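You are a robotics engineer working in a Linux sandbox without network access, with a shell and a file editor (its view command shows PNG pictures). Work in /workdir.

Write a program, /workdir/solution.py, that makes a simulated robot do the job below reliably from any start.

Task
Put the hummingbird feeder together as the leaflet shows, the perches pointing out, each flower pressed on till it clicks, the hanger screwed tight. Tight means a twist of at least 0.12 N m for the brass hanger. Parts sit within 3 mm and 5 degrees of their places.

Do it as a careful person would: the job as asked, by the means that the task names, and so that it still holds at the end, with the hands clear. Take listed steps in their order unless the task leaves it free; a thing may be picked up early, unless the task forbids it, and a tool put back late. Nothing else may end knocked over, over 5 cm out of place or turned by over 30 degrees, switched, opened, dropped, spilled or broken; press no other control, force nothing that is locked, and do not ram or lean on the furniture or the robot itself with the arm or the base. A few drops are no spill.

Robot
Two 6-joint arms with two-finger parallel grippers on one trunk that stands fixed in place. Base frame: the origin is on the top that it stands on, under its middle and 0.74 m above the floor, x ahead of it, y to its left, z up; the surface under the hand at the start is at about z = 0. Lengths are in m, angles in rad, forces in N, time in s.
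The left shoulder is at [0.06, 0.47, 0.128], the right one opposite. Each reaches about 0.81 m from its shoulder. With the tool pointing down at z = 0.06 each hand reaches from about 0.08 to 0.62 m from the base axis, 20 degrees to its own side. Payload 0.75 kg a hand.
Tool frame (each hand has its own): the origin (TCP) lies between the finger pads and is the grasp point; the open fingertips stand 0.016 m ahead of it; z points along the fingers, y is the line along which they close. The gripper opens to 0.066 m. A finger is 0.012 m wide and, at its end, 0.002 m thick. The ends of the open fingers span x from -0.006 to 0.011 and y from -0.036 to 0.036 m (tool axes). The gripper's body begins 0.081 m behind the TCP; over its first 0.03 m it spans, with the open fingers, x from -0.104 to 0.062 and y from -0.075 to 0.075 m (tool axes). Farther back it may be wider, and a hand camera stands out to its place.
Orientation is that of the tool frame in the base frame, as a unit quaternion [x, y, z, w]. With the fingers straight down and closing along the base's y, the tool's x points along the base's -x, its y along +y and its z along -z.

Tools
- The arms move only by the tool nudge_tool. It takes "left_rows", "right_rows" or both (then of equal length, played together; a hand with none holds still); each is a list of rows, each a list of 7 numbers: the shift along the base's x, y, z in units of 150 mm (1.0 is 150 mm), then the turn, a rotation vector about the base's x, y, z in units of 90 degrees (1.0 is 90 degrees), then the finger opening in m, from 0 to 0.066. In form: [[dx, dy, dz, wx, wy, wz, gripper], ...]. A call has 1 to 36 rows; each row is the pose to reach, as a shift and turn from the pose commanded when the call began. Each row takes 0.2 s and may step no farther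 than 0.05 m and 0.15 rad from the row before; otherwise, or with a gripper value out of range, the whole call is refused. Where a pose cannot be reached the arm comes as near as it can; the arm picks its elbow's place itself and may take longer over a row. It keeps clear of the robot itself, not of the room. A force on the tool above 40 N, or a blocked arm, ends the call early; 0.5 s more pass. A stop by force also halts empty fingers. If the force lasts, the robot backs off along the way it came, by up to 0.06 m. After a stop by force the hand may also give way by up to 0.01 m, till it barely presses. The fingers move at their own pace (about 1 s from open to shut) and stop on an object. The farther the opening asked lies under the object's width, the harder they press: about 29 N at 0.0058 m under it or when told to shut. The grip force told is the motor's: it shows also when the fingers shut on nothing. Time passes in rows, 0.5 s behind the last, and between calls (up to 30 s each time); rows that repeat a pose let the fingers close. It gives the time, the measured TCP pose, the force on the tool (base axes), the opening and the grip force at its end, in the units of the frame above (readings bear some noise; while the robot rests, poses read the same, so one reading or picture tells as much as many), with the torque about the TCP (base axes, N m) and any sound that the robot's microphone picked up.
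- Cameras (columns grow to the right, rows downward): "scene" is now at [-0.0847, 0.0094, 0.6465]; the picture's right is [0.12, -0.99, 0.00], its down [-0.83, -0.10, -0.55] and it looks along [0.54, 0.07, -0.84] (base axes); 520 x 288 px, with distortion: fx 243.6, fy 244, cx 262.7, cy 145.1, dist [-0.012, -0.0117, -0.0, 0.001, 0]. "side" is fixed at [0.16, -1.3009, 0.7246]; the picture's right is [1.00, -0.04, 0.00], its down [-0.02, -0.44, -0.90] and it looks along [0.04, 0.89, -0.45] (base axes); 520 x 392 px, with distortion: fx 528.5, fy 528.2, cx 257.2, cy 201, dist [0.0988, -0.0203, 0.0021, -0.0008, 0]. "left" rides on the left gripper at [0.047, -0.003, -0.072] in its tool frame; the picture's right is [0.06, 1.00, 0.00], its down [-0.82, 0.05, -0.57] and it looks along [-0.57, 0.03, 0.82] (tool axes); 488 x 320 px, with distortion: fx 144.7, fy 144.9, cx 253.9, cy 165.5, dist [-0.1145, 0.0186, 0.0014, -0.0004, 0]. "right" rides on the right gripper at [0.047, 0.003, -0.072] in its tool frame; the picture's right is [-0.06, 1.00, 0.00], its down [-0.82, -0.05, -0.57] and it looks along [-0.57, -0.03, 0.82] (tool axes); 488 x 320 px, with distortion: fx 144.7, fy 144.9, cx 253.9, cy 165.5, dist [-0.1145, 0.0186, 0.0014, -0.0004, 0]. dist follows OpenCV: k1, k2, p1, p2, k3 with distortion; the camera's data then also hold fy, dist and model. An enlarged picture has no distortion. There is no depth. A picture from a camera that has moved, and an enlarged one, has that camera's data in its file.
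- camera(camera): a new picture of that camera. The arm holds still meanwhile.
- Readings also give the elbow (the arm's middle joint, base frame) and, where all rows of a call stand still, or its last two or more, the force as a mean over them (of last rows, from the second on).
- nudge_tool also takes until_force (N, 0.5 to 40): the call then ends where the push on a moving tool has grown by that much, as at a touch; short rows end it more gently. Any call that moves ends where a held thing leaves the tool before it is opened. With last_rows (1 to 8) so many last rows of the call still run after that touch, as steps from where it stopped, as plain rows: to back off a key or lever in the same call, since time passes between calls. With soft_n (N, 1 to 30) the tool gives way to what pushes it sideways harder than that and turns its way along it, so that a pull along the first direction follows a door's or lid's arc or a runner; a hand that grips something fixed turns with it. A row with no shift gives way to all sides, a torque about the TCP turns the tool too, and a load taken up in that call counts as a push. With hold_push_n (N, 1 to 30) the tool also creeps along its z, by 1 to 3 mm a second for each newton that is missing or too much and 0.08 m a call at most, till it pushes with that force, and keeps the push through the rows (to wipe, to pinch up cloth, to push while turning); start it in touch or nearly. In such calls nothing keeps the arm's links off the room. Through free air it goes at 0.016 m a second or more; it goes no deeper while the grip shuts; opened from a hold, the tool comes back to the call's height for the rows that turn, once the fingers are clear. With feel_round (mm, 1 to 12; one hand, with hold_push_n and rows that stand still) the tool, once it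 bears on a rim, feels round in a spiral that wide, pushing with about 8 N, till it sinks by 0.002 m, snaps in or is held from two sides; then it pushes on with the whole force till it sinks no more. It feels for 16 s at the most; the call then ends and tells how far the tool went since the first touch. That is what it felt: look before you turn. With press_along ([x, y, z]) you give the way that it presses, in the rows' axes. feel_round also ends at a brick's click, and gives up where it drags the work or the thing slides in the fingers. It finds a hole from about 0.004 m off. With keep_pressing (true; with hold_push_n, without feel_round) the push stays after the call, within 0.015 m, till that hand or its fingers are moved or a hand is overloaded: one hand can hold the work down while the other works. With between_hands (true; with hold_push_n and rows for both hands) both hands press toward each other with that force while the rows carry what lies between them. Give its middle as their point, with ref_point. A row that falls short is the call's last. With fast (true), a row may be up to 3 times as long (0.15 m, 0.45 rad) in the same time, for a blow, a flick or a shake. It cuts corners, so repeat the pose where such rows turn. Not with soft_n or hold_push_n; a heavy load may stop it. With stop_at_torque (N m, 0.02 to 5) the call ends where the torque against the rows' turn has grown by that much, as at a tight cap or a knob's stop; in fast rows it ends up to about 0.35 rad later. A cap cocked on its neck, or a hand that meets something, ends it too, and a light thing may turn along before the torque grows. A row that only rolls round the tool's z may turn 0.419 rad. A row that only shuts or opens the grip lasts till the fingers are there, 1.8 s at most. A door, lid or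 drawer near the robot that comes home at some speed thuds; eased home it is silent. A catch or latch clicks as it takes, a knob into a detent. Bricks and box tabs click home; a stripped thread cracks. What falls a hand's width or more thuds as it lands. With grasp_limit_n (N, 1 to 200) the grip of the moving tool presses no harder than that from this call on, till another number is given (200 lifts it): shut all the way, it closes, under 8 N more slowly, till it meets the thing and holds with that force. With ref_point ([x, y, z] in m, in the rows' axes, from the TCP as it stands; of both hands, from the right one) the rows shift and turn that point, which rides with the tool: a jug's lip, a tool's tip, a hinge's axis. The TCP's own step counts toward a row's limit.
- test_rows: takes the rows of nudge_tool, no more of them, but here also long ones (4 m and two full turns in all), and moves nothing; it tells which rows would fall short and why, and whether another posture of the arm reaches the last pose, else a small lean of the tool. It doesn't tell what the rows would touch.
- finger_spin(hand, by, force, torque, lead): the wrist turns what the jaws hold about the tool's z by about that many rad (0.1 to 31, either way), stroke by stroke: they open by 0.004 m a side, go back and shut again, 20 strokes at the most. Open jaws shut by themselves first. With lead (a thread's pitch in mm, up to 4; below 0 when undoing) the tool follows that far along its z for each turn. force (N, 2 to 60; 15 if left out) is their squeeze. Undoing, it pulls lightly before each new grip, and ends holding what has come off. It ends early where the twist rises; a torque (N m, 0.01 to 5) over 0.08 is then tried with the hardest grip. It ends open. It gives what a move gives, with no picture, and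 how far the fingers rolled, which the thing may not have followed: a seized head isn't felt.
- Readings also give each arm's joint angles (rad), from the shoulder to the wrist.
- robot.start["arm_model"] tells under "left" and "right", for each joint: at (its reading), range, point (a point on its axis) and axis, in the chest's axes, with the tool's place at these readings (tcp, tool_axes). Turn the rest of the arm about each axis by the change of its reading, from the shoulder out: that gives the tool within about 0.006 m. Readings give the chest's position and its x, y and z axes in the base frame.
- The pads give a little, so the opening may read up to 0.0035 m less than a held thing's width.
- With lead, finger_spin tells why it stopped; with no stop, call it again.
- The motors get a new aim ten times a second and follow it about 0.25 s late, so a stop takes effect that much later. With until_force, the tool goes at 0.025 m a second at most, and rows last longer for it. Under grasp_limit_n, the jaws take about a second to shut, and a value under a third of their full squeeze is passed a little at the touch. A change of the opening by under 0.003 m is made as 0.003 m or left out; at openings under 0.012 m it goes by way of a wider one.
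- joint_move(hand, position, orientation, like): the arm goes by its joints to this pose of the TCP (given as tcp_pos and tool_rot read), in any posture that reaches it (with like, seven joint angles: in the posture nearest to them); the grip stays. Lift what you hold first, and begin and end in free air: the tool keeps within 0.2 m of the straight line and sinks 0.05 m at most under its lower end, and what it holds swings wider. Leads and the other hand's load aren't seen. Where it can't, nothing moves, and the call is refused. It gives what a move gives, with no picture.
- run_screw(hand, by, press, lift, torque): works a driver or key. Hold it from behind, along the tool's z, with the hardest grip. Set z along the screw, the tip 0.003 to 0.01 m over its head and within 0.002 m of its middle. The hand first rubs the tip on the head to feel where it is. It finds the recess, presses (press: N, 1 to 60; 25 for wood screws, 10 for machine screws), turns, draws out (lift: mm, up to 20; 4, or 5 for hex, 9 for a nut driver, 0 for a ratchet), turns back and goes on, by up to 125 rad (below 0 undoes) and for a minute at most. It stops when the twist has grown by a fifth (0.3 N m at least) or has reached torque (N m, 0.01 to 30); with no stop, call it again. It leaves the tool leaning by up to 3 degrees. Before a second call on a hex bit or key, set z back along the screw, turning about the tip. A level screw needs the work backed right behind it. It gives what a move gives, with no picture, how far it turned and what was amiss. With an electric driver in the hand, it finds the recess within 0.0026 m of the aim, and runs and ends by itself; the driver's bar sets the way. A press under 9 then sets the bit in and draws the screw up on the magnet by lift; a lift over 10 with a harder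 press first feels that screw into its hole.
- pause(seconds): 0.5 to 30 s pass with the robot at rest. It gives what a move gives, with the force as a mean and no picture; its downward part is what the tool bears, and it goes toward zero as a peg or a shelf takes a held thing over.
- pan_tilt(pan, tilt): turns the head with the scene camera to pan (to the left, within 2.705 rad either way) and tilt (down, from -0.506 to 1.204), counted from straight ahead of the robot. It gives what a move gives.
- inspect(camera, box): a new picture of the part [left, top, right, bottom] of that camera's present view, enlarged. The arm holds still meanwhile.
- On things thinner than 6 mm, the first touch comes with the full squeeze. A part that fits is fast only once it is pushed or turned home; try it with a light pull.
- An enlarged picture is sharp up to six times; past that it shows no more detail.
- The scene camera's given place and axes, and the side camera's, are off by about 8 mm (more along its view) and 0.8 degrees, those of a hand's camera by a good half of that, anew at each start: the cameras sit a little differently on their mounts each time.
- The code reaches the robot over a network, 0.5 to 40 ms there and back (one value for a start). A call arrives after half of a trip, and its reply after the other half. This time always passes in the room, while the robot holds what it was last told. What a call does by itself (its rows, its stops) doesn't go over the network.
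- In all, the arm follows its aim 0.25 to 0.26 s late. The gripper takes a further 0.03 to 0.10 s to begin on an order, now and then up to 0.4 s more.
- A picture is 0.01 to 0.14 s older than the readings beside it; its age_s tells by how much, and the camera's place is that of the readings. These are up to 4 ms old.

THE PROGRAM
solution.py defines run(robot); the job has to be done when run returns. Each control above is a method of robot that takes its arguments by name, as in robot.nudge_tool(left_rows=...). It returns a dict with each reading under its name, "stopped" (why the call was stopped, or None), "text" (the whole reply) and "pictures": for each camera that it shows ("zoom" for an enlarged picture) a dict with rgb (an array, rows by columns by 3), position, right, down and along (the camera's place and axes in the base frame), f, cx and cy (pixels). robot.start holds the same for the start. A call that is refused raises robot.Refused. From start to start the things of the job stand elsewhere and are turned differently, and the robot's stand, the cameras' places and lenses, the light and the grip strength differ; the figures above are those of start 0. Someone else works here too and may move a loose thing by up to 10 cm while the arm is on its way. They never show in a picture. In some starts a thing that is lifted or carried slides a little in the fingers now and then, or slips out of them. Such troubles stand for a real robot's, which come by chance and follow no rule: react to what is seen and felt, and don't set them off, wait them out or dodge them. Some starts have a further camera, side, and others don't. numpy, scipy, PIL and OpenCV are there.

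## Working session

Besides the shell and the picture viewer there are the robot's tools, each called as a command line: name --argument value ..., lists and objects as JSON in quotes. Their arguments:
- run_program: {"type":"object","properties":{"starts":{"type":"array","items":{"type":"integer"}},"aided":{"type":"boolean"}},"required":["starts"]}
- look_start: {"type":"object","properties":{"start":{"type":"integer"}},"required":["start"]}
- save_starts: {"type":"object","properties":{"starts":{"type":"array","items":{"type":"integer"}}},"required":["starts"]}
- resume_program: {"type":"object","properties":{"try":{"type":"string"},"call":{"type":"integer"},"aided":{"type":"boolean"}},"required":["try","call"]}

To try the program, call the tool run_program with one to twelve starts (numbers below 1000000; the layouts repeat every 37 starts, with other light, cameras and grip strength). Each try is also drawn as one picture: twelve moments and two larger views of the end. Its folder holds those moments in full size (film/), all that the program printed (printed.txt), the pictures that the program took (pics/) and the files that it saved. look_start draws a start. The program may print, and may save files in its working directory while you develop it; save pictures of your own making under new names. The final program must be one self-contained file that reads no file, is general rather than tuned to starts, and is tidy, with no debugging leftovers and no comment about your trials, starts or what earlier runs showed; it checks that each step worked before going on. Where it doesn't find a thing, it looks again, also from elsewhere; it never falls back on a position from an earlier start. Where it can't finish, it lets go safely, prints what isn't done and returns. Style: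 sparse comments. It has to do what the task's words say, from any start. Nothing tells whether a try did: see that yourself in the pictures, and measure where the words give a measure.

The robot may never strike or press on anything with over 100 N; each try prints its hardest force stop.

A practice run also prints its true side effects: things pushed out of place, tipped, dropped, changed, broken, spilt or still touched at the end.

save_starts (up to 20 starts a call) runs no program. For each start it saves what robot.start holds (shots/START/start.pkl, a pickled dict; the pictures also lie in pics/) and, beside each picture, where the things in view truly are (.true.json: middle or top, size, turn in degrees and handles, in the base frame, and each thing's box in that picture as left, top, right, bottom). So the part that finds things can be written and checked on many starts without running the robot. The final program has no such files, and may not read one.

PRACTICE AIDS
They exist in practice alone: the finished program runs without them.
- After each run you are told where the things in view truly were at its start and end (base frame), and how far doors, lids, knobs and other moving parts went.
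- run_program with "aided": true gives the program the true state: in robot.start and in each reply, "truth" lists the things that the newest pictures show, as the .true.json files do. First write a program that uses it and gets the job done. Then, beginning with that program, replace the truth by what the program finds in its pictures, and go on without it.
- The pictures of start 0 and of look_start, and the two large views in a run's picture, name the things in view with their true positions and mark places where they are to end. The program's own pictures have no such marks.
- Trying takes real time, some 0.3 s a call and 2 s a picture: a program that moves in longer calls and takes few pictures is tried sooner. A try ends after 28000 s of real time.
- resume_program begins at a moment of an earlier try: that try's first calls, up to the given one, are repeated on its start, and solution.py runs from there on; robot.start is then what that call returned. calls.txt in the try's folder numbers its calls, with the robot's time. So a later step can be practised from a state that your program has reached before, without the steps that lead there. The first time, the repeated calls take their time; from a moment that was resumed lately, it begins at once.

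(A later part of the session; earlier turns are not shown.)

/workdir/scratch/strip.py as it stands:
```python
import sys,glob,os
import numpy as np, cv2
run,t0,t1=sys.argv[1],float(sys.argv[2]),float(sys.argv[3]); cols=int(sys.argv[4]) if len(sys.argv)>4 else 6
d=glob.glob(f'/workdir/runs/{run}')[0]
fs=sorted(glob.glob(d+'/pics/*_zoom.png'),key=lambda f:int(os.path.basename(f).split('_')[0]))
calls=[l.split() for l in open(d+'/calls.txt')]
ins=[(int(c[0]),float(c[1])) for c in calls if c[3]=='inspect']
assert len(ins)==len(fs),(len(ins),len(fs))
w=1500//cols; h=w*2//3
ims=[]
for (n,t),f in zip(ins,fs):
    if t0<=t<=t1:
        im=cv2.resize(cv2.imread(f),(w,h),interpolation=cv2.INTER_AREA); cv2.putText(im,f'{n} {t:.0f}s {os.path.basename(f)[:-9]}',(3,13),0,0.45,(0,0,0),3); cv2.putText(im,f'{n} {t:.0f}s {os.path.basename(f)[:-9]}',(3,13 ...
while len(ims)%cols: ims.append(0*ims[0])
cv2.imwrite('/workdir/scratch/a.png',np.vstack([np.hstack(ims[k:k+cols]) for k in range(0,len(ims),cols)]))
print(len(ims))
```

```bash
cd /workdir; cat src/i_plan.py
```

```text
class Grasp:
    """A part between the jaws. H is its pose in the tool's axes; `skew` is what the closing jaws will turn away."""

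    def __init__(self, kind, hold, H, skew=np.eye(4)):
        self.kind, self.hold, self.H, self.skew = kind, hold, H, skew
        self.point, self.opening = apply(inv(H), hold.pads), hold.opening

    def tool(self, W):
        return W @ inv(self.H) @ self.skew

    def stand_off(self):
        """How far back the fingers are well clear of the part."""
        return max(45, 28 - apply(self.H, self.kind.points)[:, 2].min())


@functools.lru_cache(None)
def grips(kind):
    """Tool poses, in a part's axes, in which the hand meets it only at a hold, each with a penalty."""
    found = []
    for hold in kind.holds:
        for side, pitch in itertools.product(hold.sides, range(-168, 181, 12)):
            G = downward(hold.point, side * DEG, pitch * DEG) @ pose(-hold.pads)
            if gripper(hold.width + 2).distance(apply(inv(G), kind.points)) > -0.1:
                found.append((hold, G, hold.sides[side] + abs(pitch) / 30))
    return found


@functools.lru_cache(None)
def probes(gap):
    """Points on the ends of the fingers, and on the rest of the hand."""
    P = gripper(gap).points()
    return P[P[:, 2] > -12], P[(P[:, 2] < -25) & (P[:, 2] > -140)][::9]


def body_cost(arm, top, T, gap):
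    """How near the hand comes to the things on the table, to the leaflet behind them and to the robot."""
    P = apply(T, probes(gap)[1])
    clearance = arm.clearance(T, gap)
    if P[:, 2].min() < 6 or clearance < -4:
        return np.inf
    things = np.clip(sample(top.heights, top.pixels(P)[None])[0] + 10 - P[:, 2], 0, 60).max() / 6
    leaflet = max(0, (P[:, 0] - 0.5 * P[:, 2]).max() - 455) / 15
    return things + leaflet + 2.5 * ramp(clearance, 20, -4)


class Surroundings:
    """The heights of what a picture shows round a part."""

    def __init__(self, pic, kind, W):
        floor = kind.lowest(W)
        self.pic, self.table = pic, floor if floor < 5 else floor - 10 if floor < 15 else 0
        grid = np.stack(np.meshgrid(np.arange(0, pic.width, 2), np.arange(0, pic.height, 2)), -1)
        far = pic.depth(pic.ground(grid, 0), pic.hidden + [(kind.model, W)], 1.8).reshape(grid.shape[:2])
        other = cv2.resize(np.isinf(far).astype(np.float32), (pic.width, pic.height))
        self.heights = self.table + np.maximum(10 * tint(pic, "wood"), 32 * ramp(clutter(pic), 0.3, 0.7)) * other
        self.sleeves = sleeves(pic, flat(W[:3, 3]), self.table + 23) if kind is GUARD else NOTHING

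    def cost(self, T, *gaps):
        P = apply(T, np.vstack([probes(gap)[0] for gap in gaps]))
        sunk = np.clip(sample(self.heights, self.pic.pixels(P)[None])[0] + 1 - P[:, 2], 0, 8)
        return np.sort(sunk)[-16:].mean() / 1.8

    def pinch(self, T, width):
        """The cost of closing the jaws on one of the board's sleeves, by which they would lift the board."""
        P = apply(T, probes(round(width) - 4)[0])
        P = flat(P[P[:, 2] < self.table + 25])
        return 12 * ramp(norm(P[:, None] - flat(self.sleeves)).min(initial=99), 11.5, 7.5)


def possible_grasps(arm, top, pic, kind, W):
    """All ways to grip a part where it lies: their costs, their numbers among its grips, and the grasps."""
    around, level = Surroundings(pic, kind, W), bearing(W[:3, :3].T @ Z)
    spins, skews = level + np.arange(24) * 15 * DEG, [(0, 0)]
    if kind is PERCH:
        spins, skews = [0], list(itertools.product((0, -13, 13), (0, -20, 20)))
    elif kind is FLOWER:
        spins = np.r_[spins, (18 + 36 * np.arange(10)) * DEG]
    found = []
    for (number, (hold, G, cost)), spin, skew in itertools.product(enumerate(grips(kind)), spins, skews):
        H = inv(turn(Z * spin) @ G)
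        askew = swung(np.eye(4), np.array([skew[0], 0, skew[1]]) * DEG, hold.pads)
        T = W @ inv(H) @ askew
        tilt, roll = angle(T[:3, 2], -Z), abs(T[2, 1])
        short = max(0, around.table + 1.2 - apply(T, corners(hold.opening))[:, 2].min()) if tilt < 1 else np.inf
        if short > 0.7 * hold.depth:
            continue
        grasp = Grasp(kind, hold, pose(Z * short / np.cos(tilt)) @ H, askew)
        T = grasp.tool(W)
        cost += tilt / 1.5 + 2 * roll + short / 3 + norm(np.array(skew)) / 16
        cost += abs(wrap(camera_side(T) - camera_side(arm.tool))) / 8
        if kind is FLOWER:
            cost += abs(wrap(spin / DEG - 18, 36)) / 36
        elif kind is GASKET and angle(W[:3, 2], Z) < 12 * DEG:
            # If it lies askew on the rim, the jaws would pinch that at its low side.
            cost -= W[2, :2] @ grasp.point[:2]
        crowding = around.cost(T, hold.opening + 3, hold.opening - 8)
        if crowding > 1 and not any(skew):
            crowding, grasp.opening = min((crowding, hold.opening), (1 + around.cost(T, hold.opening - 5), hold.opening - 7))
        cost += crowding + around.pinch(T, hold.width) + body_cost(arm, top, T, grasp.opening)
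        found.append((cost, number, grasp))
    return [entry for entry in found if np.isfinite(entry[0])]


def placement(arm, grasp, basin, seats, solid, slack):
    """The best pose on a free seat, in the basin's axes, for a part in this grasp, or None.

    `slack` is the reach to be kept in hand; below 9 the other margins shrink with it."""
    kind, options, margin = grasp.kind, [], min(slack, 9) / 3
    if kind is HANGER and angle(grasp.H[:3, 2], -Z) > 28 * DEG:
        return None
    for seat, k in itertools.product(seats, range(kind.spins)):
        goal = seat @ turn(Z * 2 * np.pi * k / kind.spins)
        T = basin @ goal @ inv(grasp.H)
        if angle(T[:3, 2], -Z) > 58 * DEG or apply(T, corners(grasp.opening))[:, 2].min() < margin + 1:
            continue
        cost = abs(wrap(camera_side(T) - camera_side(arm.tool))) / 6 + norm(flat(T[:3, 3]) - arm.shoulder) / 150
        options.append((cost - 0.6 * heading(camera_side(T)) @ unit(flat(basin[:3, 3] - T[:3, 3]) + 20 * Z), goal, T))
    best = (np.inf, None)
    for cost, goal, T in sorted(options, key=lambda option: option[0]):
        if cost < best[0]:
            P = apply(inv(T), solid)
            tips, body = (gripper(round(grasp.hold.width + 3)).distance(P[(P[:, 2] > -12) == end]) for end in (True, False))
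            cost += ramp(body, 12, 3) * 2 + arm.strain(raised(T, kind.clear), slack)
            fits = cost < best[0] and tips > margin - 3 and body > margin
            if fits and arm.admits(raised(T, kind.clear), T, spare=3 * margin - 2):
                best = (cost, goal)
    return best[1]


def free_spot(arm, top, basin):
    """A level, empty place where this arm works at ease."""
    wood = tint(top, "wood") > 0.5
    taken = cv2.morphologyEx((clutter(top) > 0.5).astype(np.uint8), cv2.MORPH_OPEN, top.ring(0, 2)) > 0
    wood = cv2.medianBlur(wood.astype(np.uint8), 9) > 0
    room = np.minimum(np.minimum(np.maximum(top.distances(wood), top.distances(~wood)), 55) + 25, top.distances(taken))
    P = flat(top.P)
    for middle in top.spots(GASKET, 1):
        room = np.minimum(room, norm(P - flat(middle)) - 70)
    room = np.min([room, norm(P - flat(basin[:3, 3])) - 135, norm(P) - 150, 450 - P[..., 0], P[..., 0] - 120,
                   480 - np.abs(P[..., 1])], 0)
    room -= np.maximum(np.abs(norm(P - arm.shoulder) - 330) - 50, 0) / 3
    best = np.unravel_index(room.argmax(), room.shape)
    return P[best] + Z * 10 * wood[best]


def set_down_pose(arm, top, grasp, spot, solid, upright):
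    """A tool pose that puts the part down at a spot, upright or on its side with its top toward the arm. Or None."""
    kind, options = grasp.kind, []
    wanted = 0 if upright else 99 if kind is HANGER else 80
    for degrees in range(-64, 65) if kind is GASKET else range(-48, 57):
        T = downward((0, 0, 0), 0, degrees * DEG)
        P = apply(T @ grasp.H, kind.points)
        T = pose(spot - flat(P.min(0) + P.max(0)) / 2 - Z * P[:, 2].min()) @ T
        lean, P = angle((T @ grasp.H)[:3, 2], Z) / DEG, apply(T, corners(grasp.opening))
        if P[:, 2].min() > spot[2] + 0.5 and P[corners(grasp.opening)[:, 2] < -30, 2].min() > spot[2] + 5:
            options.append((abs(lean - wanted), T))
    off, T = min(options, key=lambda option: option[0], default=(np.inf, None))
    if off > (4 if upright and kind is GUARD else 11):
        return None

    def awkward(T):
        turning = abs(wrap(camera_side(T) - camera_side(arm.tool))) / 6
        facing = camera_side(T) if upright else bearing((T @ grasp.H)[:, 2])
        astray = abs(wrap(facing - bearing(arm.shoulder - spot))) * (0.25 if upright else 2)
        return body_cost(arm, top, T, grasp.opening) + arm.strain(raised(T, 60)) + turning + astray

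    for T in sorted((swung(T, Z * k * 20 * DEG, spot) for k in range(18)), key=awkward)[:6]:
        if gripper(grasp.opening).distance(apply(inv(T), solid)) > 12 and arm.admits(raised(T, 60), T):
            return T


def basin_site(arms, top, seen, bare, shunned):
    """A better place for the basin, now at `seen`, or None. It needs room for its perches and easy reach of both arms."""
    beside = norm(flat(top.P - seen[:3, 3]))
    shade = 0 if bare else tint(top, "dark") * (beside < 125)
    taken = (np.maximum(clutter(top), tint(top, "wood")) - shade) * (beside > 62) > 0.5
    room = top.distances(cv2.morphologyEx(taken.astype(np.uint8), cv2.MORPH_OPEN, top.ring(0, 3)) > 0)
    limb = [(0, 0), (35, 0), (30, 30), (62, 0), (50, 50), (68, 25), (68, -25), (85, 20), (85, -20), (100, 0),
            (114, 0), (114, 24), (114, -24)]
    footprint = np.vstack([apply(T, [(x, y, 0) for x, y in limb]) for T in QUARTERS])

    def crowded(W):
        gaps = sample(room, top.pixels(apply(W, footprint))[None])[0]
        return 3 * ramp(gaps.min(), 22, 4) + (gaps < 4).sum() + 2 * ramp(gaps, 40, 10).mean()

    def awkward(W):
        p = flat(W[:3, 3])
        far = sum(max(0, norm(p - arm.shoulder) - easy) / 35 for arm, easy in zip(arms, (465, 505)))
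        wrist = ramp(abs(wrap(bearing(W[:, 0]) - bearing(arms[0].shoulder - p), np.pi / 2)), 25 * DEG, 12 * DEG)
        post = ramp(min(norm(flat(apply(W @ T, 185 * X))) for T in QUARTERS), 125, 70)
        return far + (wrist + 2 * post) * bare + sum(5 * ramp(norm(p - at), 130, 85) for at in shunned)

    yaws = bearing(seen[:, 0]) + np.arange(-45, 46, 7.5) * DEG
    best = min((pose([x, y, 0], rot(Z * yaw)) for x in range(200, 350, 10) for y in range(-70, 150, 10) for yaw in yaws),
               key=lambda W: crowded(W) + awkward(W) + difference(seen, W) ** 2 @ [1e-5, 1e-5, 0, 0, 0, 0.1])
    return best if crowded(best) + awkward(best) < crowded(seen) * bare + awkward(seen) - 0.6 else None
```

```bash
cd /workdir; python3 scratch/strip.py 056_start418 500 680 7; cp scratch/a.png scratch/b.png; awk '$2>500 && $2<680' runs/056_start418/calls.txt | awk '{printf "%s:%s:%s ", $1,$2,substr($4,1,4)}'; echo; awk '{print $4}' runs/056_start149/calls.txt | sort | uniq -c; ls runs/056_start149/film
```

```text
56
407:503.1:nudg 408:503.1:insp 409:505.5:nudg 410:505.5:insp 411:511.4:nudg 412:511.4:insp 413:512.8:nudg 414:513.5:nudg 415:514.2:nudg 416:515.0:nudg 417:516.1:nudg 418:517.0:nudg 419:518.3:nudg 420:518.3:insp 421:520.3:nudg 422:525.4:nudg 423:525.5:insp 424:525.5:insp 425:525.5:insp 426:525.5:insp 427:525.6:insp 428:527.7:nudg 429:528.6:nudg 430:529.9:nudg 431:531.3:nudg 432:531.3:insp 433:531.3:insp 434:531.3:insp 435:531.3:insp 436:531.5:insp 437:535.9:nudg 438:535.9:insp 439:541.4:nudg 440:544.9:nudg 441:544.9:insp 442:550.3:nudg 443:554.1:nudg 444:554.1:insp 445:557.5:nudg 446:561.0:nudg 447:561.0:insp 448:565.9:nudg 449:569.9:nudg 450:569.9:insp 451:572.0:nudg 452:572.0:insp 453:575.9:nudg 454:578.9:nudg 455:578.9:insp 456:581.5:nudg 457:581.5:insp 458:583.9:nudg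 459:583.9:insp 460:585.4:test 461:589.1:nudg 462:589.1:insp 463:589.2:test 464:591.7:nudg 465:591.7:insp 466:594.3:nudg 467:594.3:insp 468:596.5:nudg 469:596.5:insp 470:598.1:nudg 471:598.1:insp 472:601.1:nudg 473:601.1:insp 474:604.5:nudg 475:608.0:nudg 476:608.0:insp 477:611.9:nudg 478:615.5:nudg 479:615.5:insp 480:618.2:nudg 481:618.2:insp 482:622.6:nudg 483:625.4:nudg 484:625.4:insp 485:627.6:nudg 486:627.6:insp 487:629.2:nudg 488:629.3:insp 489:630.9:nudg 490:630.9:insp 491:634.0:nudg 492:634.0:insp 493:636.4:nudg 494:636.4:insp 495:638.5:nudg 496:638.5:insp 497:639.6:test 498:641.5:nudg 499:641.5:insp 500:642.5:nudg 501:643.5:nudg 502:644.8:nudg 503:644.8:test 504:648.4:nudg 505:648.4:insp 506:648.4:insp 507:648.4:insp 508:648.4:insp 509:648.5:insp 510:649.9:test 511:652.8:nudg 512:652.8:insp 513:653.0:test 514:658.3:nudg 515:661.0:nudg 516:661.0:insp 517:661.1:test 518:665.2:nudg 519:665.3:test 520:667.0:nudg 521:667.0:insp 522:667.0:test 523:669.0:nudg 524:669.0:test 525:673.4:nudg 526:673.4:insp 527:673.4:test 528:675.5:nudg 529:675.5:insp 530:675.6:test 531:678.1:nudg 
      1 camera
    436 inspect
      7 joint_move
    939 nudge_tool
      1 pan_tilt
     39 test_rows
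00_0s.png
01_47s.png
02_94s.png
03_179s.png
04_280s.png
05_438s.png
06_645s.png
07_799s.png
08_990s.png
09_1284s.png
10_1581s.png
11_1875s.png
```

View /workdir/scratch/b.png

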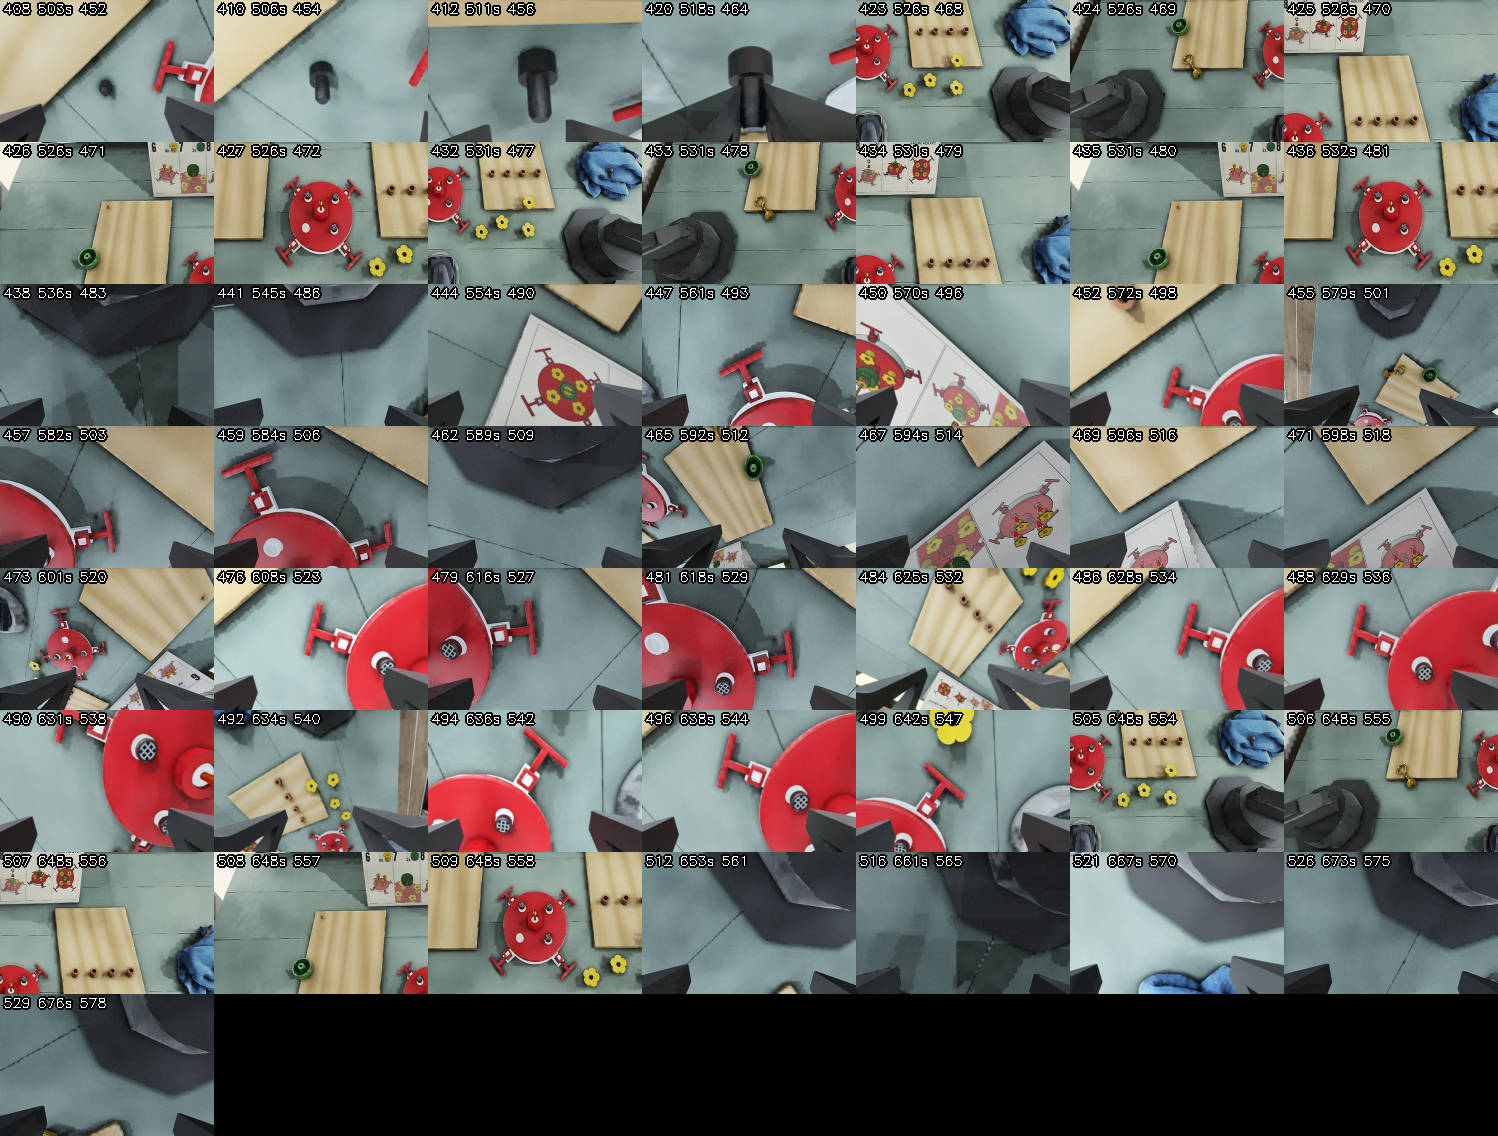

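View /workdir/runs/056_start149/film.png

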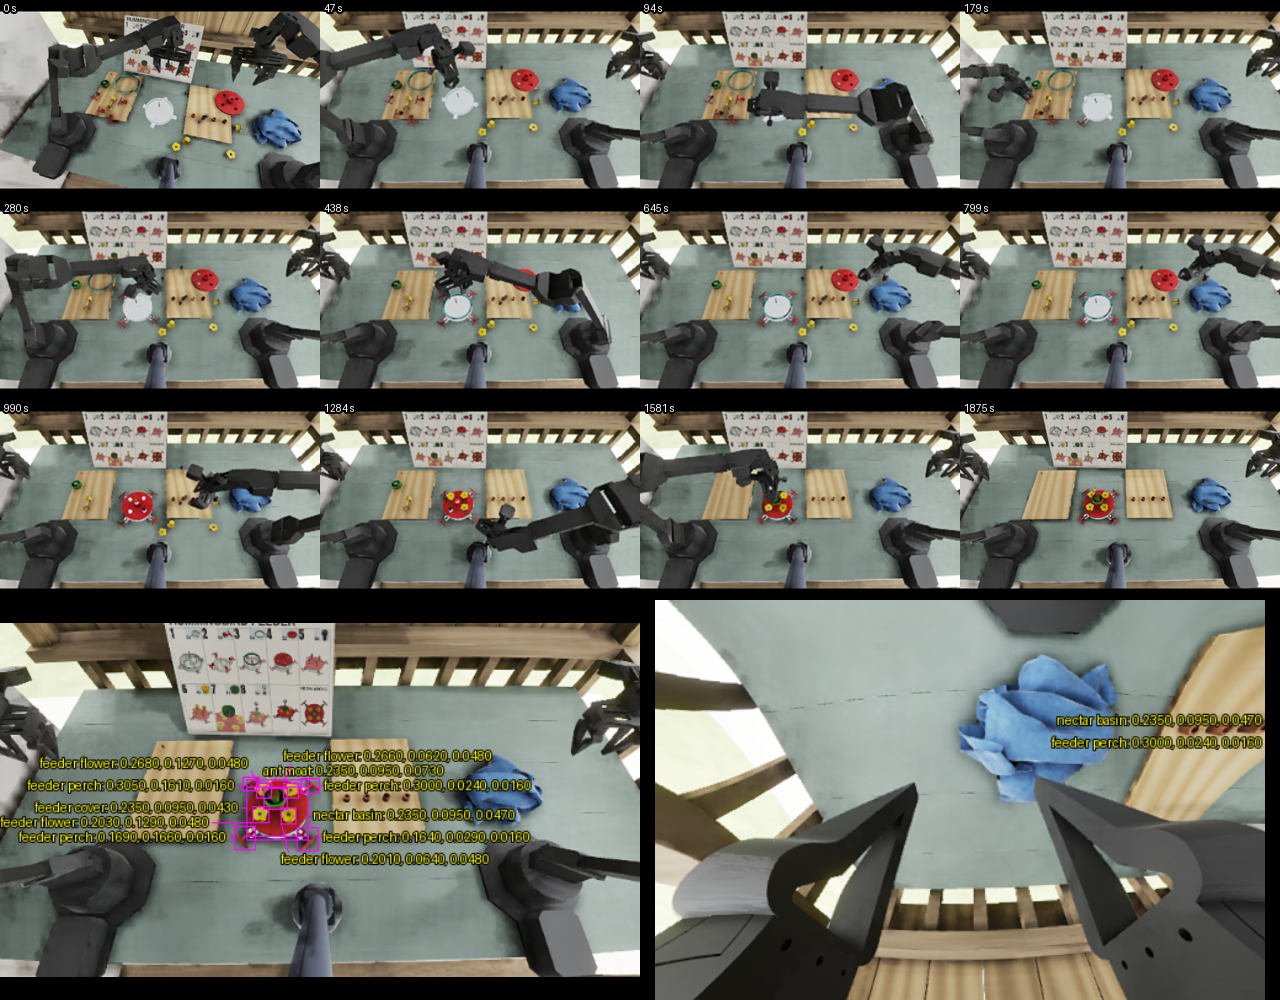

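```bash
cd /workdir; python3 scratch/strip.py 056_start149 350 440 6; cp scratch/a.png scratch/b.png; python3 scratch/strip.py 056_start149 850 930 6; cat tools/lib.py; cat src/g_sight.py; grep -n "def follow_basin" -A22 src/*.py | cut -d- -f3- | head -60
```

```text
42
24
import glob,pickle,sys
for _f in sorted(glob.glob('/workdir/src/[a-y]_*.py')):
    exec(compile(open(_f).read(),_f,'exec'))
np.set_printoptions(precision=2,suppress=True,linewidth=200)
exec(open('/workdir/tools/draw.py').read())
def load(run): return pickle.load(open(glob.glob(f'/workdir/runs/{run}*/log.pkl')[0],'rb'))
def load_ck(pattern):
    class U(pickle.Unpickler):
        def persistent_load(s,k): return None if k in('robot','Refused') else globals()[k]
    return U(open(glob.glob('/workdir/scratch/ck/'+pattern+'*')[0],'rb')).load()[0]
class _U(pickle.Unpickler):
    def persistent_load(s,k): return None if k in('robot','Refused') else globals()[k]
def ld(run,n):
    things=_U(open(glob.glob(f'/workdir/runs/{run}*/dbg/{n:03d}_*.pkl')[0],'rb')).load()
    for p in things:
        if isinstance(p,Picture): p.smooth=cv2.GaussianBlur(p.rgb.astype(np.float32),(0,0),0.7)
    return things
TABLE = ((20, -560), (560, 580))
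CLOTH_HEIGHT = 80
# The ring in which a part's colour should show, and the one in which it should not.
BLOTS = {BASIN: (0, 64, 99, 101), COVER: (0, 68, 85, 95), GASKET: (61, 72, 42, 52), MOAT: (0, 22, 45, 55),
         FLOWER: (0, 15, 45, 55), PERCH: (0, 9, 45, 55), GUARD: (0, 7, 17, 23), HANGER: (0, 10, 45, 55)}


class TopView:
    """Pictures redrawn as if seen from straight above, at the height of the parts."""

    STEP = 1.5

    def __init__(self, pics, low, high, z=15.0):
        self.low = np.array(low[:2], float)
        grid = np.meshgrid(*(np.arange(a, b, self.STEP) for a, b in zip(low[:2], high[:2])), indexing="ij")
        self.P = np.stack([*grid, np.full(grid[0].shape, z)], -1)
        self.smooth, self.tints = np.full(self.P.shape, (115, 130, 120), np.float32), {}
        P = self.P.reshape(-1, 3)
        for pic in pics:
            uv = pic.pixels(P)
            seen = pic.shows(uv, 1)
            seen[seen] = np.isinf(pic.depth(P[seen], pic.hidden, 3.5))
            seen = seen.reshape(grid[0].shape)
            self.smooth[seen] = sample(pic.smooth, uv.reshape(*seen.shape, 2))[seen]

    def pixels(self, P):
        return ((P[..., :2] - self.low) / self.STEP)[..., ::-1]

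    def ring(self, inner, outer):
        s = np.arange(-int(outer / self.STEP), int(outer / self.STEP) + 1) * self.STEP
        r = np.hypot(*np.meshgrid(s, s))
        return ((r >= inner) & (r <= outer)).astype(np.uint8)

    def mean(self, image, inner, outer):
        ring = self.ring(inner, outer)
        return cv2.filter2D(image, -1, ring / ring.sum(), borderType=cv2.BORDER_REPLICATE)

    def heights(self):
        things = cv2.morphologyEx(ramp(clutter(self), 0.3, 0.7), cv2.MORPH_OPEN, self.ring(0, 2))
        low = cv2.dilate(np.maximum(10 * tint(self, "wood"), 36 * things), self.ring(0, 14))
        return np.maximum(low, cv2.dilate(CLOTH_HEIGHT * self.cloth, self.ring(0, 24)))

    def cloth(self):
        return cv2.morphologyEx((tint(self, "blue") > 0.5).astype(np.uint8), cv2.MORPH_OPEN, self.ring(0, 12))

    def distances(self, taken):
        return np.minimum(cv2.distanceTransform((~taken).astype(np.uint8), cv2.DIST_L2, 5), 1e3) * self.STEP

    def spots(self, kind, count=8):
        """Where a part of this kind may be, the likeliest place first."""
        own, sizes = tint(self, kind.colour), BLOTS[kind]
        if kind is HANGER:
            own = np.maximum(own, ramp(cv2.morphologyEx(tint(self, "gilt"), cv2.MORPH_TOPHAT, self.ring(0, 20)), 0.25, 0.7))
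        if sizes[1] < 30:
            large = self.distances(own < 0.4) > sizes[1] + 13
            own = own * (self.distances(large) > sizes[1] + 22)
        if kind is PERCH:
            own = cv2.morphologyEx(own, cv2.MORPH_CLOSE, self.ring(0, 6))
        outside = cv2.dilate(self.mean(own, 0, 5), self.ring(*sizes[2:])) if kind is BASIN else self.mean(own, *sizes[2:])
        leaflet = (self.P[..., 0] > 500 - sizes[1]) & (np.abs(self.P[..., 1] - 40) < 240)
        likely = (self.mean(own, *sizes[:2]) - outside) * ~leaflet
        if kind is HANGER:
            loop = self.mean(own, 10, 15) - self.mean(own, 0, 8.5) - self.mean(own, 19, 24)
            likely *= 0.3 + ramp(cv2.dilate(loop, self.ring(44, 62)), 0.2, 0.45)
        for body, radius in (((0, 0, 0), 65), ((45, 470, 0), 118), ((45, -470, 0), 118)):
            likely[norm(flat(self.P) - body) < radius] = 0
        likely, found = likely * (likely >= cv2.dilate(likely, self.ring(0, 10))), []
        while len(found) < count and likely.max() > 0.1:
            found.append(self.P.reshape(-1, 3)[likely.argmax()])
            likely[norm(self.P - found[-1]) < (42 if kind is PERCH else max(1.7 * sizes[1], 25))] = 0
        return found


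def clutter(pic):
    return np.max([tint(pic, name) for name in ("red", "yellow", "brass", "green", "teal", "blue", "dark", "brown")], 0)


def sleeves(pic, about, z):
    """Where the sleeves, which are fixed to a board and may hold the bee guards, stand near a point."""
    top = TopView([pic], about - 60, about + 60, z)
    brown = top.mean(tint(top, "brown"), 3, 10) - 2 * top.mean(ramp(tint(top, "red"), 0.8, 1), 0, 14)
    return top.P[(brown > 0.22) & (brown >= cv2.dilate(brown, top.ring(0, 24)))]


def attitudes(kind):
    """The ways a part may lie, each with a handicap for being unlikely and the degrees that it may be off."""
    def all_round(count, tip=0, spin=0, handicap=0.0, period=360, spread=12):
        R = rot(Y * tip * DEG) @ rot(Z * spin * DEG)
        return [(rot(Z * DEG * period * k / count) @ R, handicap, spread) for k in range(count)]

    if kind is PERCH:
        ways = [(0, 0, 0), (20, 0, 0.02), (-22, 0, 0.02), (20, 90, 0.02), (20, -90, 0.02), (-157, 0, 0.06),
                (50, 0, 0.08), (75, 0, 0.08), (-55, 0, 0.08), (-90, 0, 0.08), (70, 90, 0.08), (70, -90, 0.08)]
        return sum((all_round(24, *way) for way in ways), [])
    if kind is FLOWER:
        return (all_round(5, period=72, spread=2) + all_round(5, 180, 0, 0.05, 72, 2) + all_round(20, 77, 0, 0.02)
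                + all_round(20, 72, 36, 0.02) + all_round(12, 25, 0, 0.08) + all_round(12, 50, 0, 0.06)
                + all_round(12, 105, 0, 0.06))
    if kind is GUARD:
        return (all_round(1, spread=2) + all_round(1, 180, 0, 0.05, spread=2) + all_round(20, 78, 0, 0.03)
                + all_round(12, 35, 0, 0.12) + all_round(12, 112, 0, 0.1))
    if kind is HANGER:
        return sum((all_round(36, 98, spin) for spin in (0, 45, 90, 135)), all_round(8, period=180, spread=2))
    if kind is MOAT:
        return all_round(1, spread=4) + all_round(6, 168, 0, 0.08) + all_round(16, 82, 0, 0.08) + all_round(8, 25, 0, 0.06)
    over = all_round(1, 180, 0, 0.05, spread=5) + all_round(8, 158, 0, 0.08) if kind is GASKET else []
    return all_round(1, spread=5) + all_round(8, 22, 0, 0.06) + over


def presence(pic, kind, W):
    """How much of a part's colour shows where it should. A part that is out of sight counts as there."""
    P = apply(W, kind.points[::1 + len(kind.points) // 400])
    seen = (pic.depth(P, [(kind.model, W)], -0.8) < pic.depth(P, pic.hidden, 1.5)) & pic.shows(pic.pixels(P), 2)
    return sample(tint(pic, kind.colour), pic.pixels(P[seen])[None]).mean() if seen.mean() > 0.15 else 1.0


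def overlap(pic, kind, W):
    """How well a part's shape and the patch of its colour cover each other."""
    s = np.linspace(-1, 1, 41) * (kind.radius + 3)
    P = apply(W, kind.mark) + np.stack(np.meshgrid(s, s), -1).reshape(-1, 2) @ pic.place[:3, :2].T
    inside, own = np.isfinite(pic.depth(P, [(kind.model, W)], 0)), sample(tint(pic, kind.colour), pic.pixels(P)[None])[0]
    clear = pic.clear(P)
    return (own * inside) @ clear / max(1, np.maximum(own, inside) @ clear)


def by_holes(pic, W):
    """The cover's pose, turned so that its holes lie where it is least red."""
    holes = np.array([seat[:3, 3] + 4 * heading(k * np.pi / 3) for seat in around(46, 9.5) for k in range(6)])
    turned, redness = [W @ turn(Z * a * DEG) for a in range(-44, 46, 2)], pic.smooth[..., 0] - pic.smooth[..., 1]
    return min(turned, key=lambda V: sample(redness, pic.pixels(apply(V, holes))[None]).sum())


def worth(fit):
    return fit.score + 0.4 * fit.inner


def polish(pics, kind, W, prior, reach=3.0):
    swell = 200 / kind.radius ** 2 if len(pics) > 1 else 0.01
    fit = Fit(pics, kind.model, W, np.clip(reach * pics[0].scale(W[:3, 3]), 6, 18), prior, swell=swell)
    if kind is COVER:
        W = fit.W = by_holes(pics[0], fit.W)
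    fit = Fit(pics, kind.model, fit.W, 6, prior, W, swell)
    if kind is GUARD:
        # In shade its edges are faint, and those of a shadow as strong.
        fit.score += min(np.mean([overlap(pic, kind, fit.W) for pic in pics]), 0.5) - 0.27
    return fit


def guesses(pic, kind, at, floors):
    """Poses that a part whose bulk shows at a point may have, each with its prior and handicap."""
    trials, uv = [], pic.pixels(at)
    marks = [kind.mark] + {PERCH: [29 * X + 3 * Z], HANGER: [54 * Z]}.get(kind, [])
    for floor, mark, (R, handicap, spread) in itertools.product(floors, marks, attitudes(kind)):
        height = (R @ mark)[2] - kind.lowest(pose(R=R)) + floor
        W, score = slide(pic, kind.model, pose(pic.ground(uv, height)[0] - R @ mark, R), 11 * pic.scale(at))
        score += overlap(pic, kind, W) if kind is GUARD else 0
        trials.append((score - handicap + 0.15 * (spread < 6), handicap, spread, W))
    found, tried = [], []
    for score, handicap, spread, W in sorted(trials, key=lambda trial: -trial[0]):
        if len(tried) == 10 or score < 0.12:
            break
        if sum(angle(W[:3, 2], V[:3, 2]) < 0.4 for V in tried) < 3:
            tried.append(W)
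            prior = trust(10, [spread, spread, 12], at=kind.mark)
            fit = polish([pic], kind, W, prior)
            if fit.score > 0.58 and fit.share > 0.4:
                found.append((worth(fit) - handicap, fit.W, prior, handicap))
    return [guess[1:] for guess in sorted(found, key=lambda guess: -guess[0])[:6]]


def triangulated(pics, kind, W):
    """W, moved along the first picture's line of sight to where the second one shows the part."""
    V = slide(pics[1], kind.model, W, 13 * pics[1].scale(W[:3, 3]))[0]
    a, b = apply(W, kind.mark), apply(V, kind.mark)
    u, v = unit(a - pics[0].place[:3, 3]), unit(b - pics[1].place[:3, 3])
    return pose(u * np.linalg.lstsq(np.column_stack([u, -v]), b - a, rcond=None)[0][0]) @ W


def identify(pics, kind, guessed):
    """The guess that suits two pictures best, fitted to both, or None."""
    fits = []
    for W, prior, handicap in guessed:
        for start in (W, triangulated(pics, kind, W)):
            fit = polish(pics, kind, start, prior)
            if fit.score > 0.66 and kind.lowest(fit.W) > -6:
                fits.append((worth(fit) - handicap, fit))
    return max(fits, key=lambda pair: pair[0])[1] if fits else None


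def follow_part(pic, kind, W):
    """A part's fit near a pose that was seen before. Only a wide part shows its height and lean in one picture."""
    height, lean = (8, 8) if kind.wide else (0.5, 1.5)
    prior = trust([10, 10, height], [lean, lean, 12], W[:3, :3].T, kind.mark)
    slid = slide(pic, kind.model, W, 7 * pic.scale(W[:3, 3]))[0]
    return max((polish([pic], kind, start, prior, 2.0) for start in (W, raised(slid, W[2, 3] - slid[2, 3]))), key=worth)


def fit_droop(pic, W):
    """The fit of a perch on its post at W, in a picture from its side."""
    W = follow_part(pic, PERCH, W @ turn(Y * 3 * DEG)).W
    return Fit([pic], PERCH.model, W, 6, trust([3, 3, 2], [1.5, 8, 8], at=PERCH.mark))


def follow_basin(pic, model, W):
    """The basin's fit, with what is on it, near a pose that was seen before."""
    def fitted(start, degrees=0):
        prior, start = trust([8, 8, 4], [0.4, 0.4, 5]), start @ turn(Z * degrees * DEG)
        rough = Fit([pic], model, start, np.clip(4 * pic.scale(W[:3, 3]), 8, 18), prior)
        return Fit([pic], model, rough.W, 5, prior, start)

    best = fitted(W)
    if best.score < 0.85:
        slid = slide(pic, model, W, 16 * pic.scale(W[:3, 3]))[0]
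        best = max([best] + [fitted(slid, degrees) for degrees in (0, -6, 6)], key=worth)
    return best


def search_basin(pic, model, at, yaw):
    """The basin's fit about a point, however it is turned."""
    starts = [slide(pic, model, pose(flat(at), rot(Z * (yaw + a * DEG))), 25 * pic.scale(at)) for a in range(-40, 46, 5)]
    starts = sorted(starts, key=lambda start: -start[1])[:3]
    return max((follow_basin(pic, model, W) for W, _ in starts), key=worth)


def fit_load(pic, load):
    """The held part's fit. The jaws leave it free only to slide along their faces and to swing about their line."""
    kind, W = load.kind, pic.tool @ load.H
    line = load.H[:3, :3].T @ Y
    loose = kind is FLOWER
    prior = trust([2, 1 if loose else 0.3, 1.5], [4 if loose else 1, 4, 1 if kind is PERCH else 10],
                  frame(Z, np.cross(line, Z)), load.point)
    reach = np.clip(2.5 * pic.scale(W[:3, 3]), 8, 20)
    best = Fit([pic], kind.model, W, reach, prior)
    if worth(best) < 1.0 and best.score < 0.92:
        moves = [(0, 0, 0, a) for a in (-12, 12, -25, 25, -42, 42)] + [(3, 0, 0, 0), (-3, 0, 0, 0), (0, 0, 3.5, 0)]
        for *shift, degrees in moves:
            start = swung(pose(pic.tool[:3, :3] @ shift) @ W, pic.tool[:3, 1] * degrees * DEG, apply(W, load.point))
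            fit = Fit([pic], kind.model, Fit([pic], kind.model, start, reach, prior).W, 8, prior)
            best = fit if worth(fit) > worth(best) + 0.06 and fit.score > best.score - 0.05 else best
    return best
src/g_sight.py:206:def follow_basin(pic, model, W):
    """The basin's fit, with what is on it, near a pose that was seen before."""
    def fitted(start, degrees=0):
        prior, start = trust([8, 8, 4], [0.4, 0.4, 5]), start @ turn(Z * degrees * DEG)
        rough = Fit([pic], model, start, np.clip(4 * pic.scale(W[:3, 3]), 8, 18), prior)
        return Fit([pic], model, rough.W, 5, prior, start)

    best = fitted(W)
    if best.score < 0.85:
        slid = slide(pic, model, W, 16 * pic.scale(W[:3, 3]))[0]
        best = max([best] + [fitted(slid, degrees) for degrees in (0, -6, 6)], key=worth)
    return best


def search_basin(pic, model, at, yaw):
    """The basin's fit about a point, however it is turned."""
    starts = [slide(pic, model, pose(flat(at), rot(Z * (yaw + a * DEG))), 25 * pic.scale(at)) for a in range(-40, 46, 5)]
    starts = sorted(starts, key=lambda start: -start[1])[:3]
    return max((follow_basin(pic, model, W) for W, _ in starts), key=worth)


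def fit_load(pic, load):
    """The held part's fit. The jaws leave it free only to slide along their faces and to swing about their line."""
```

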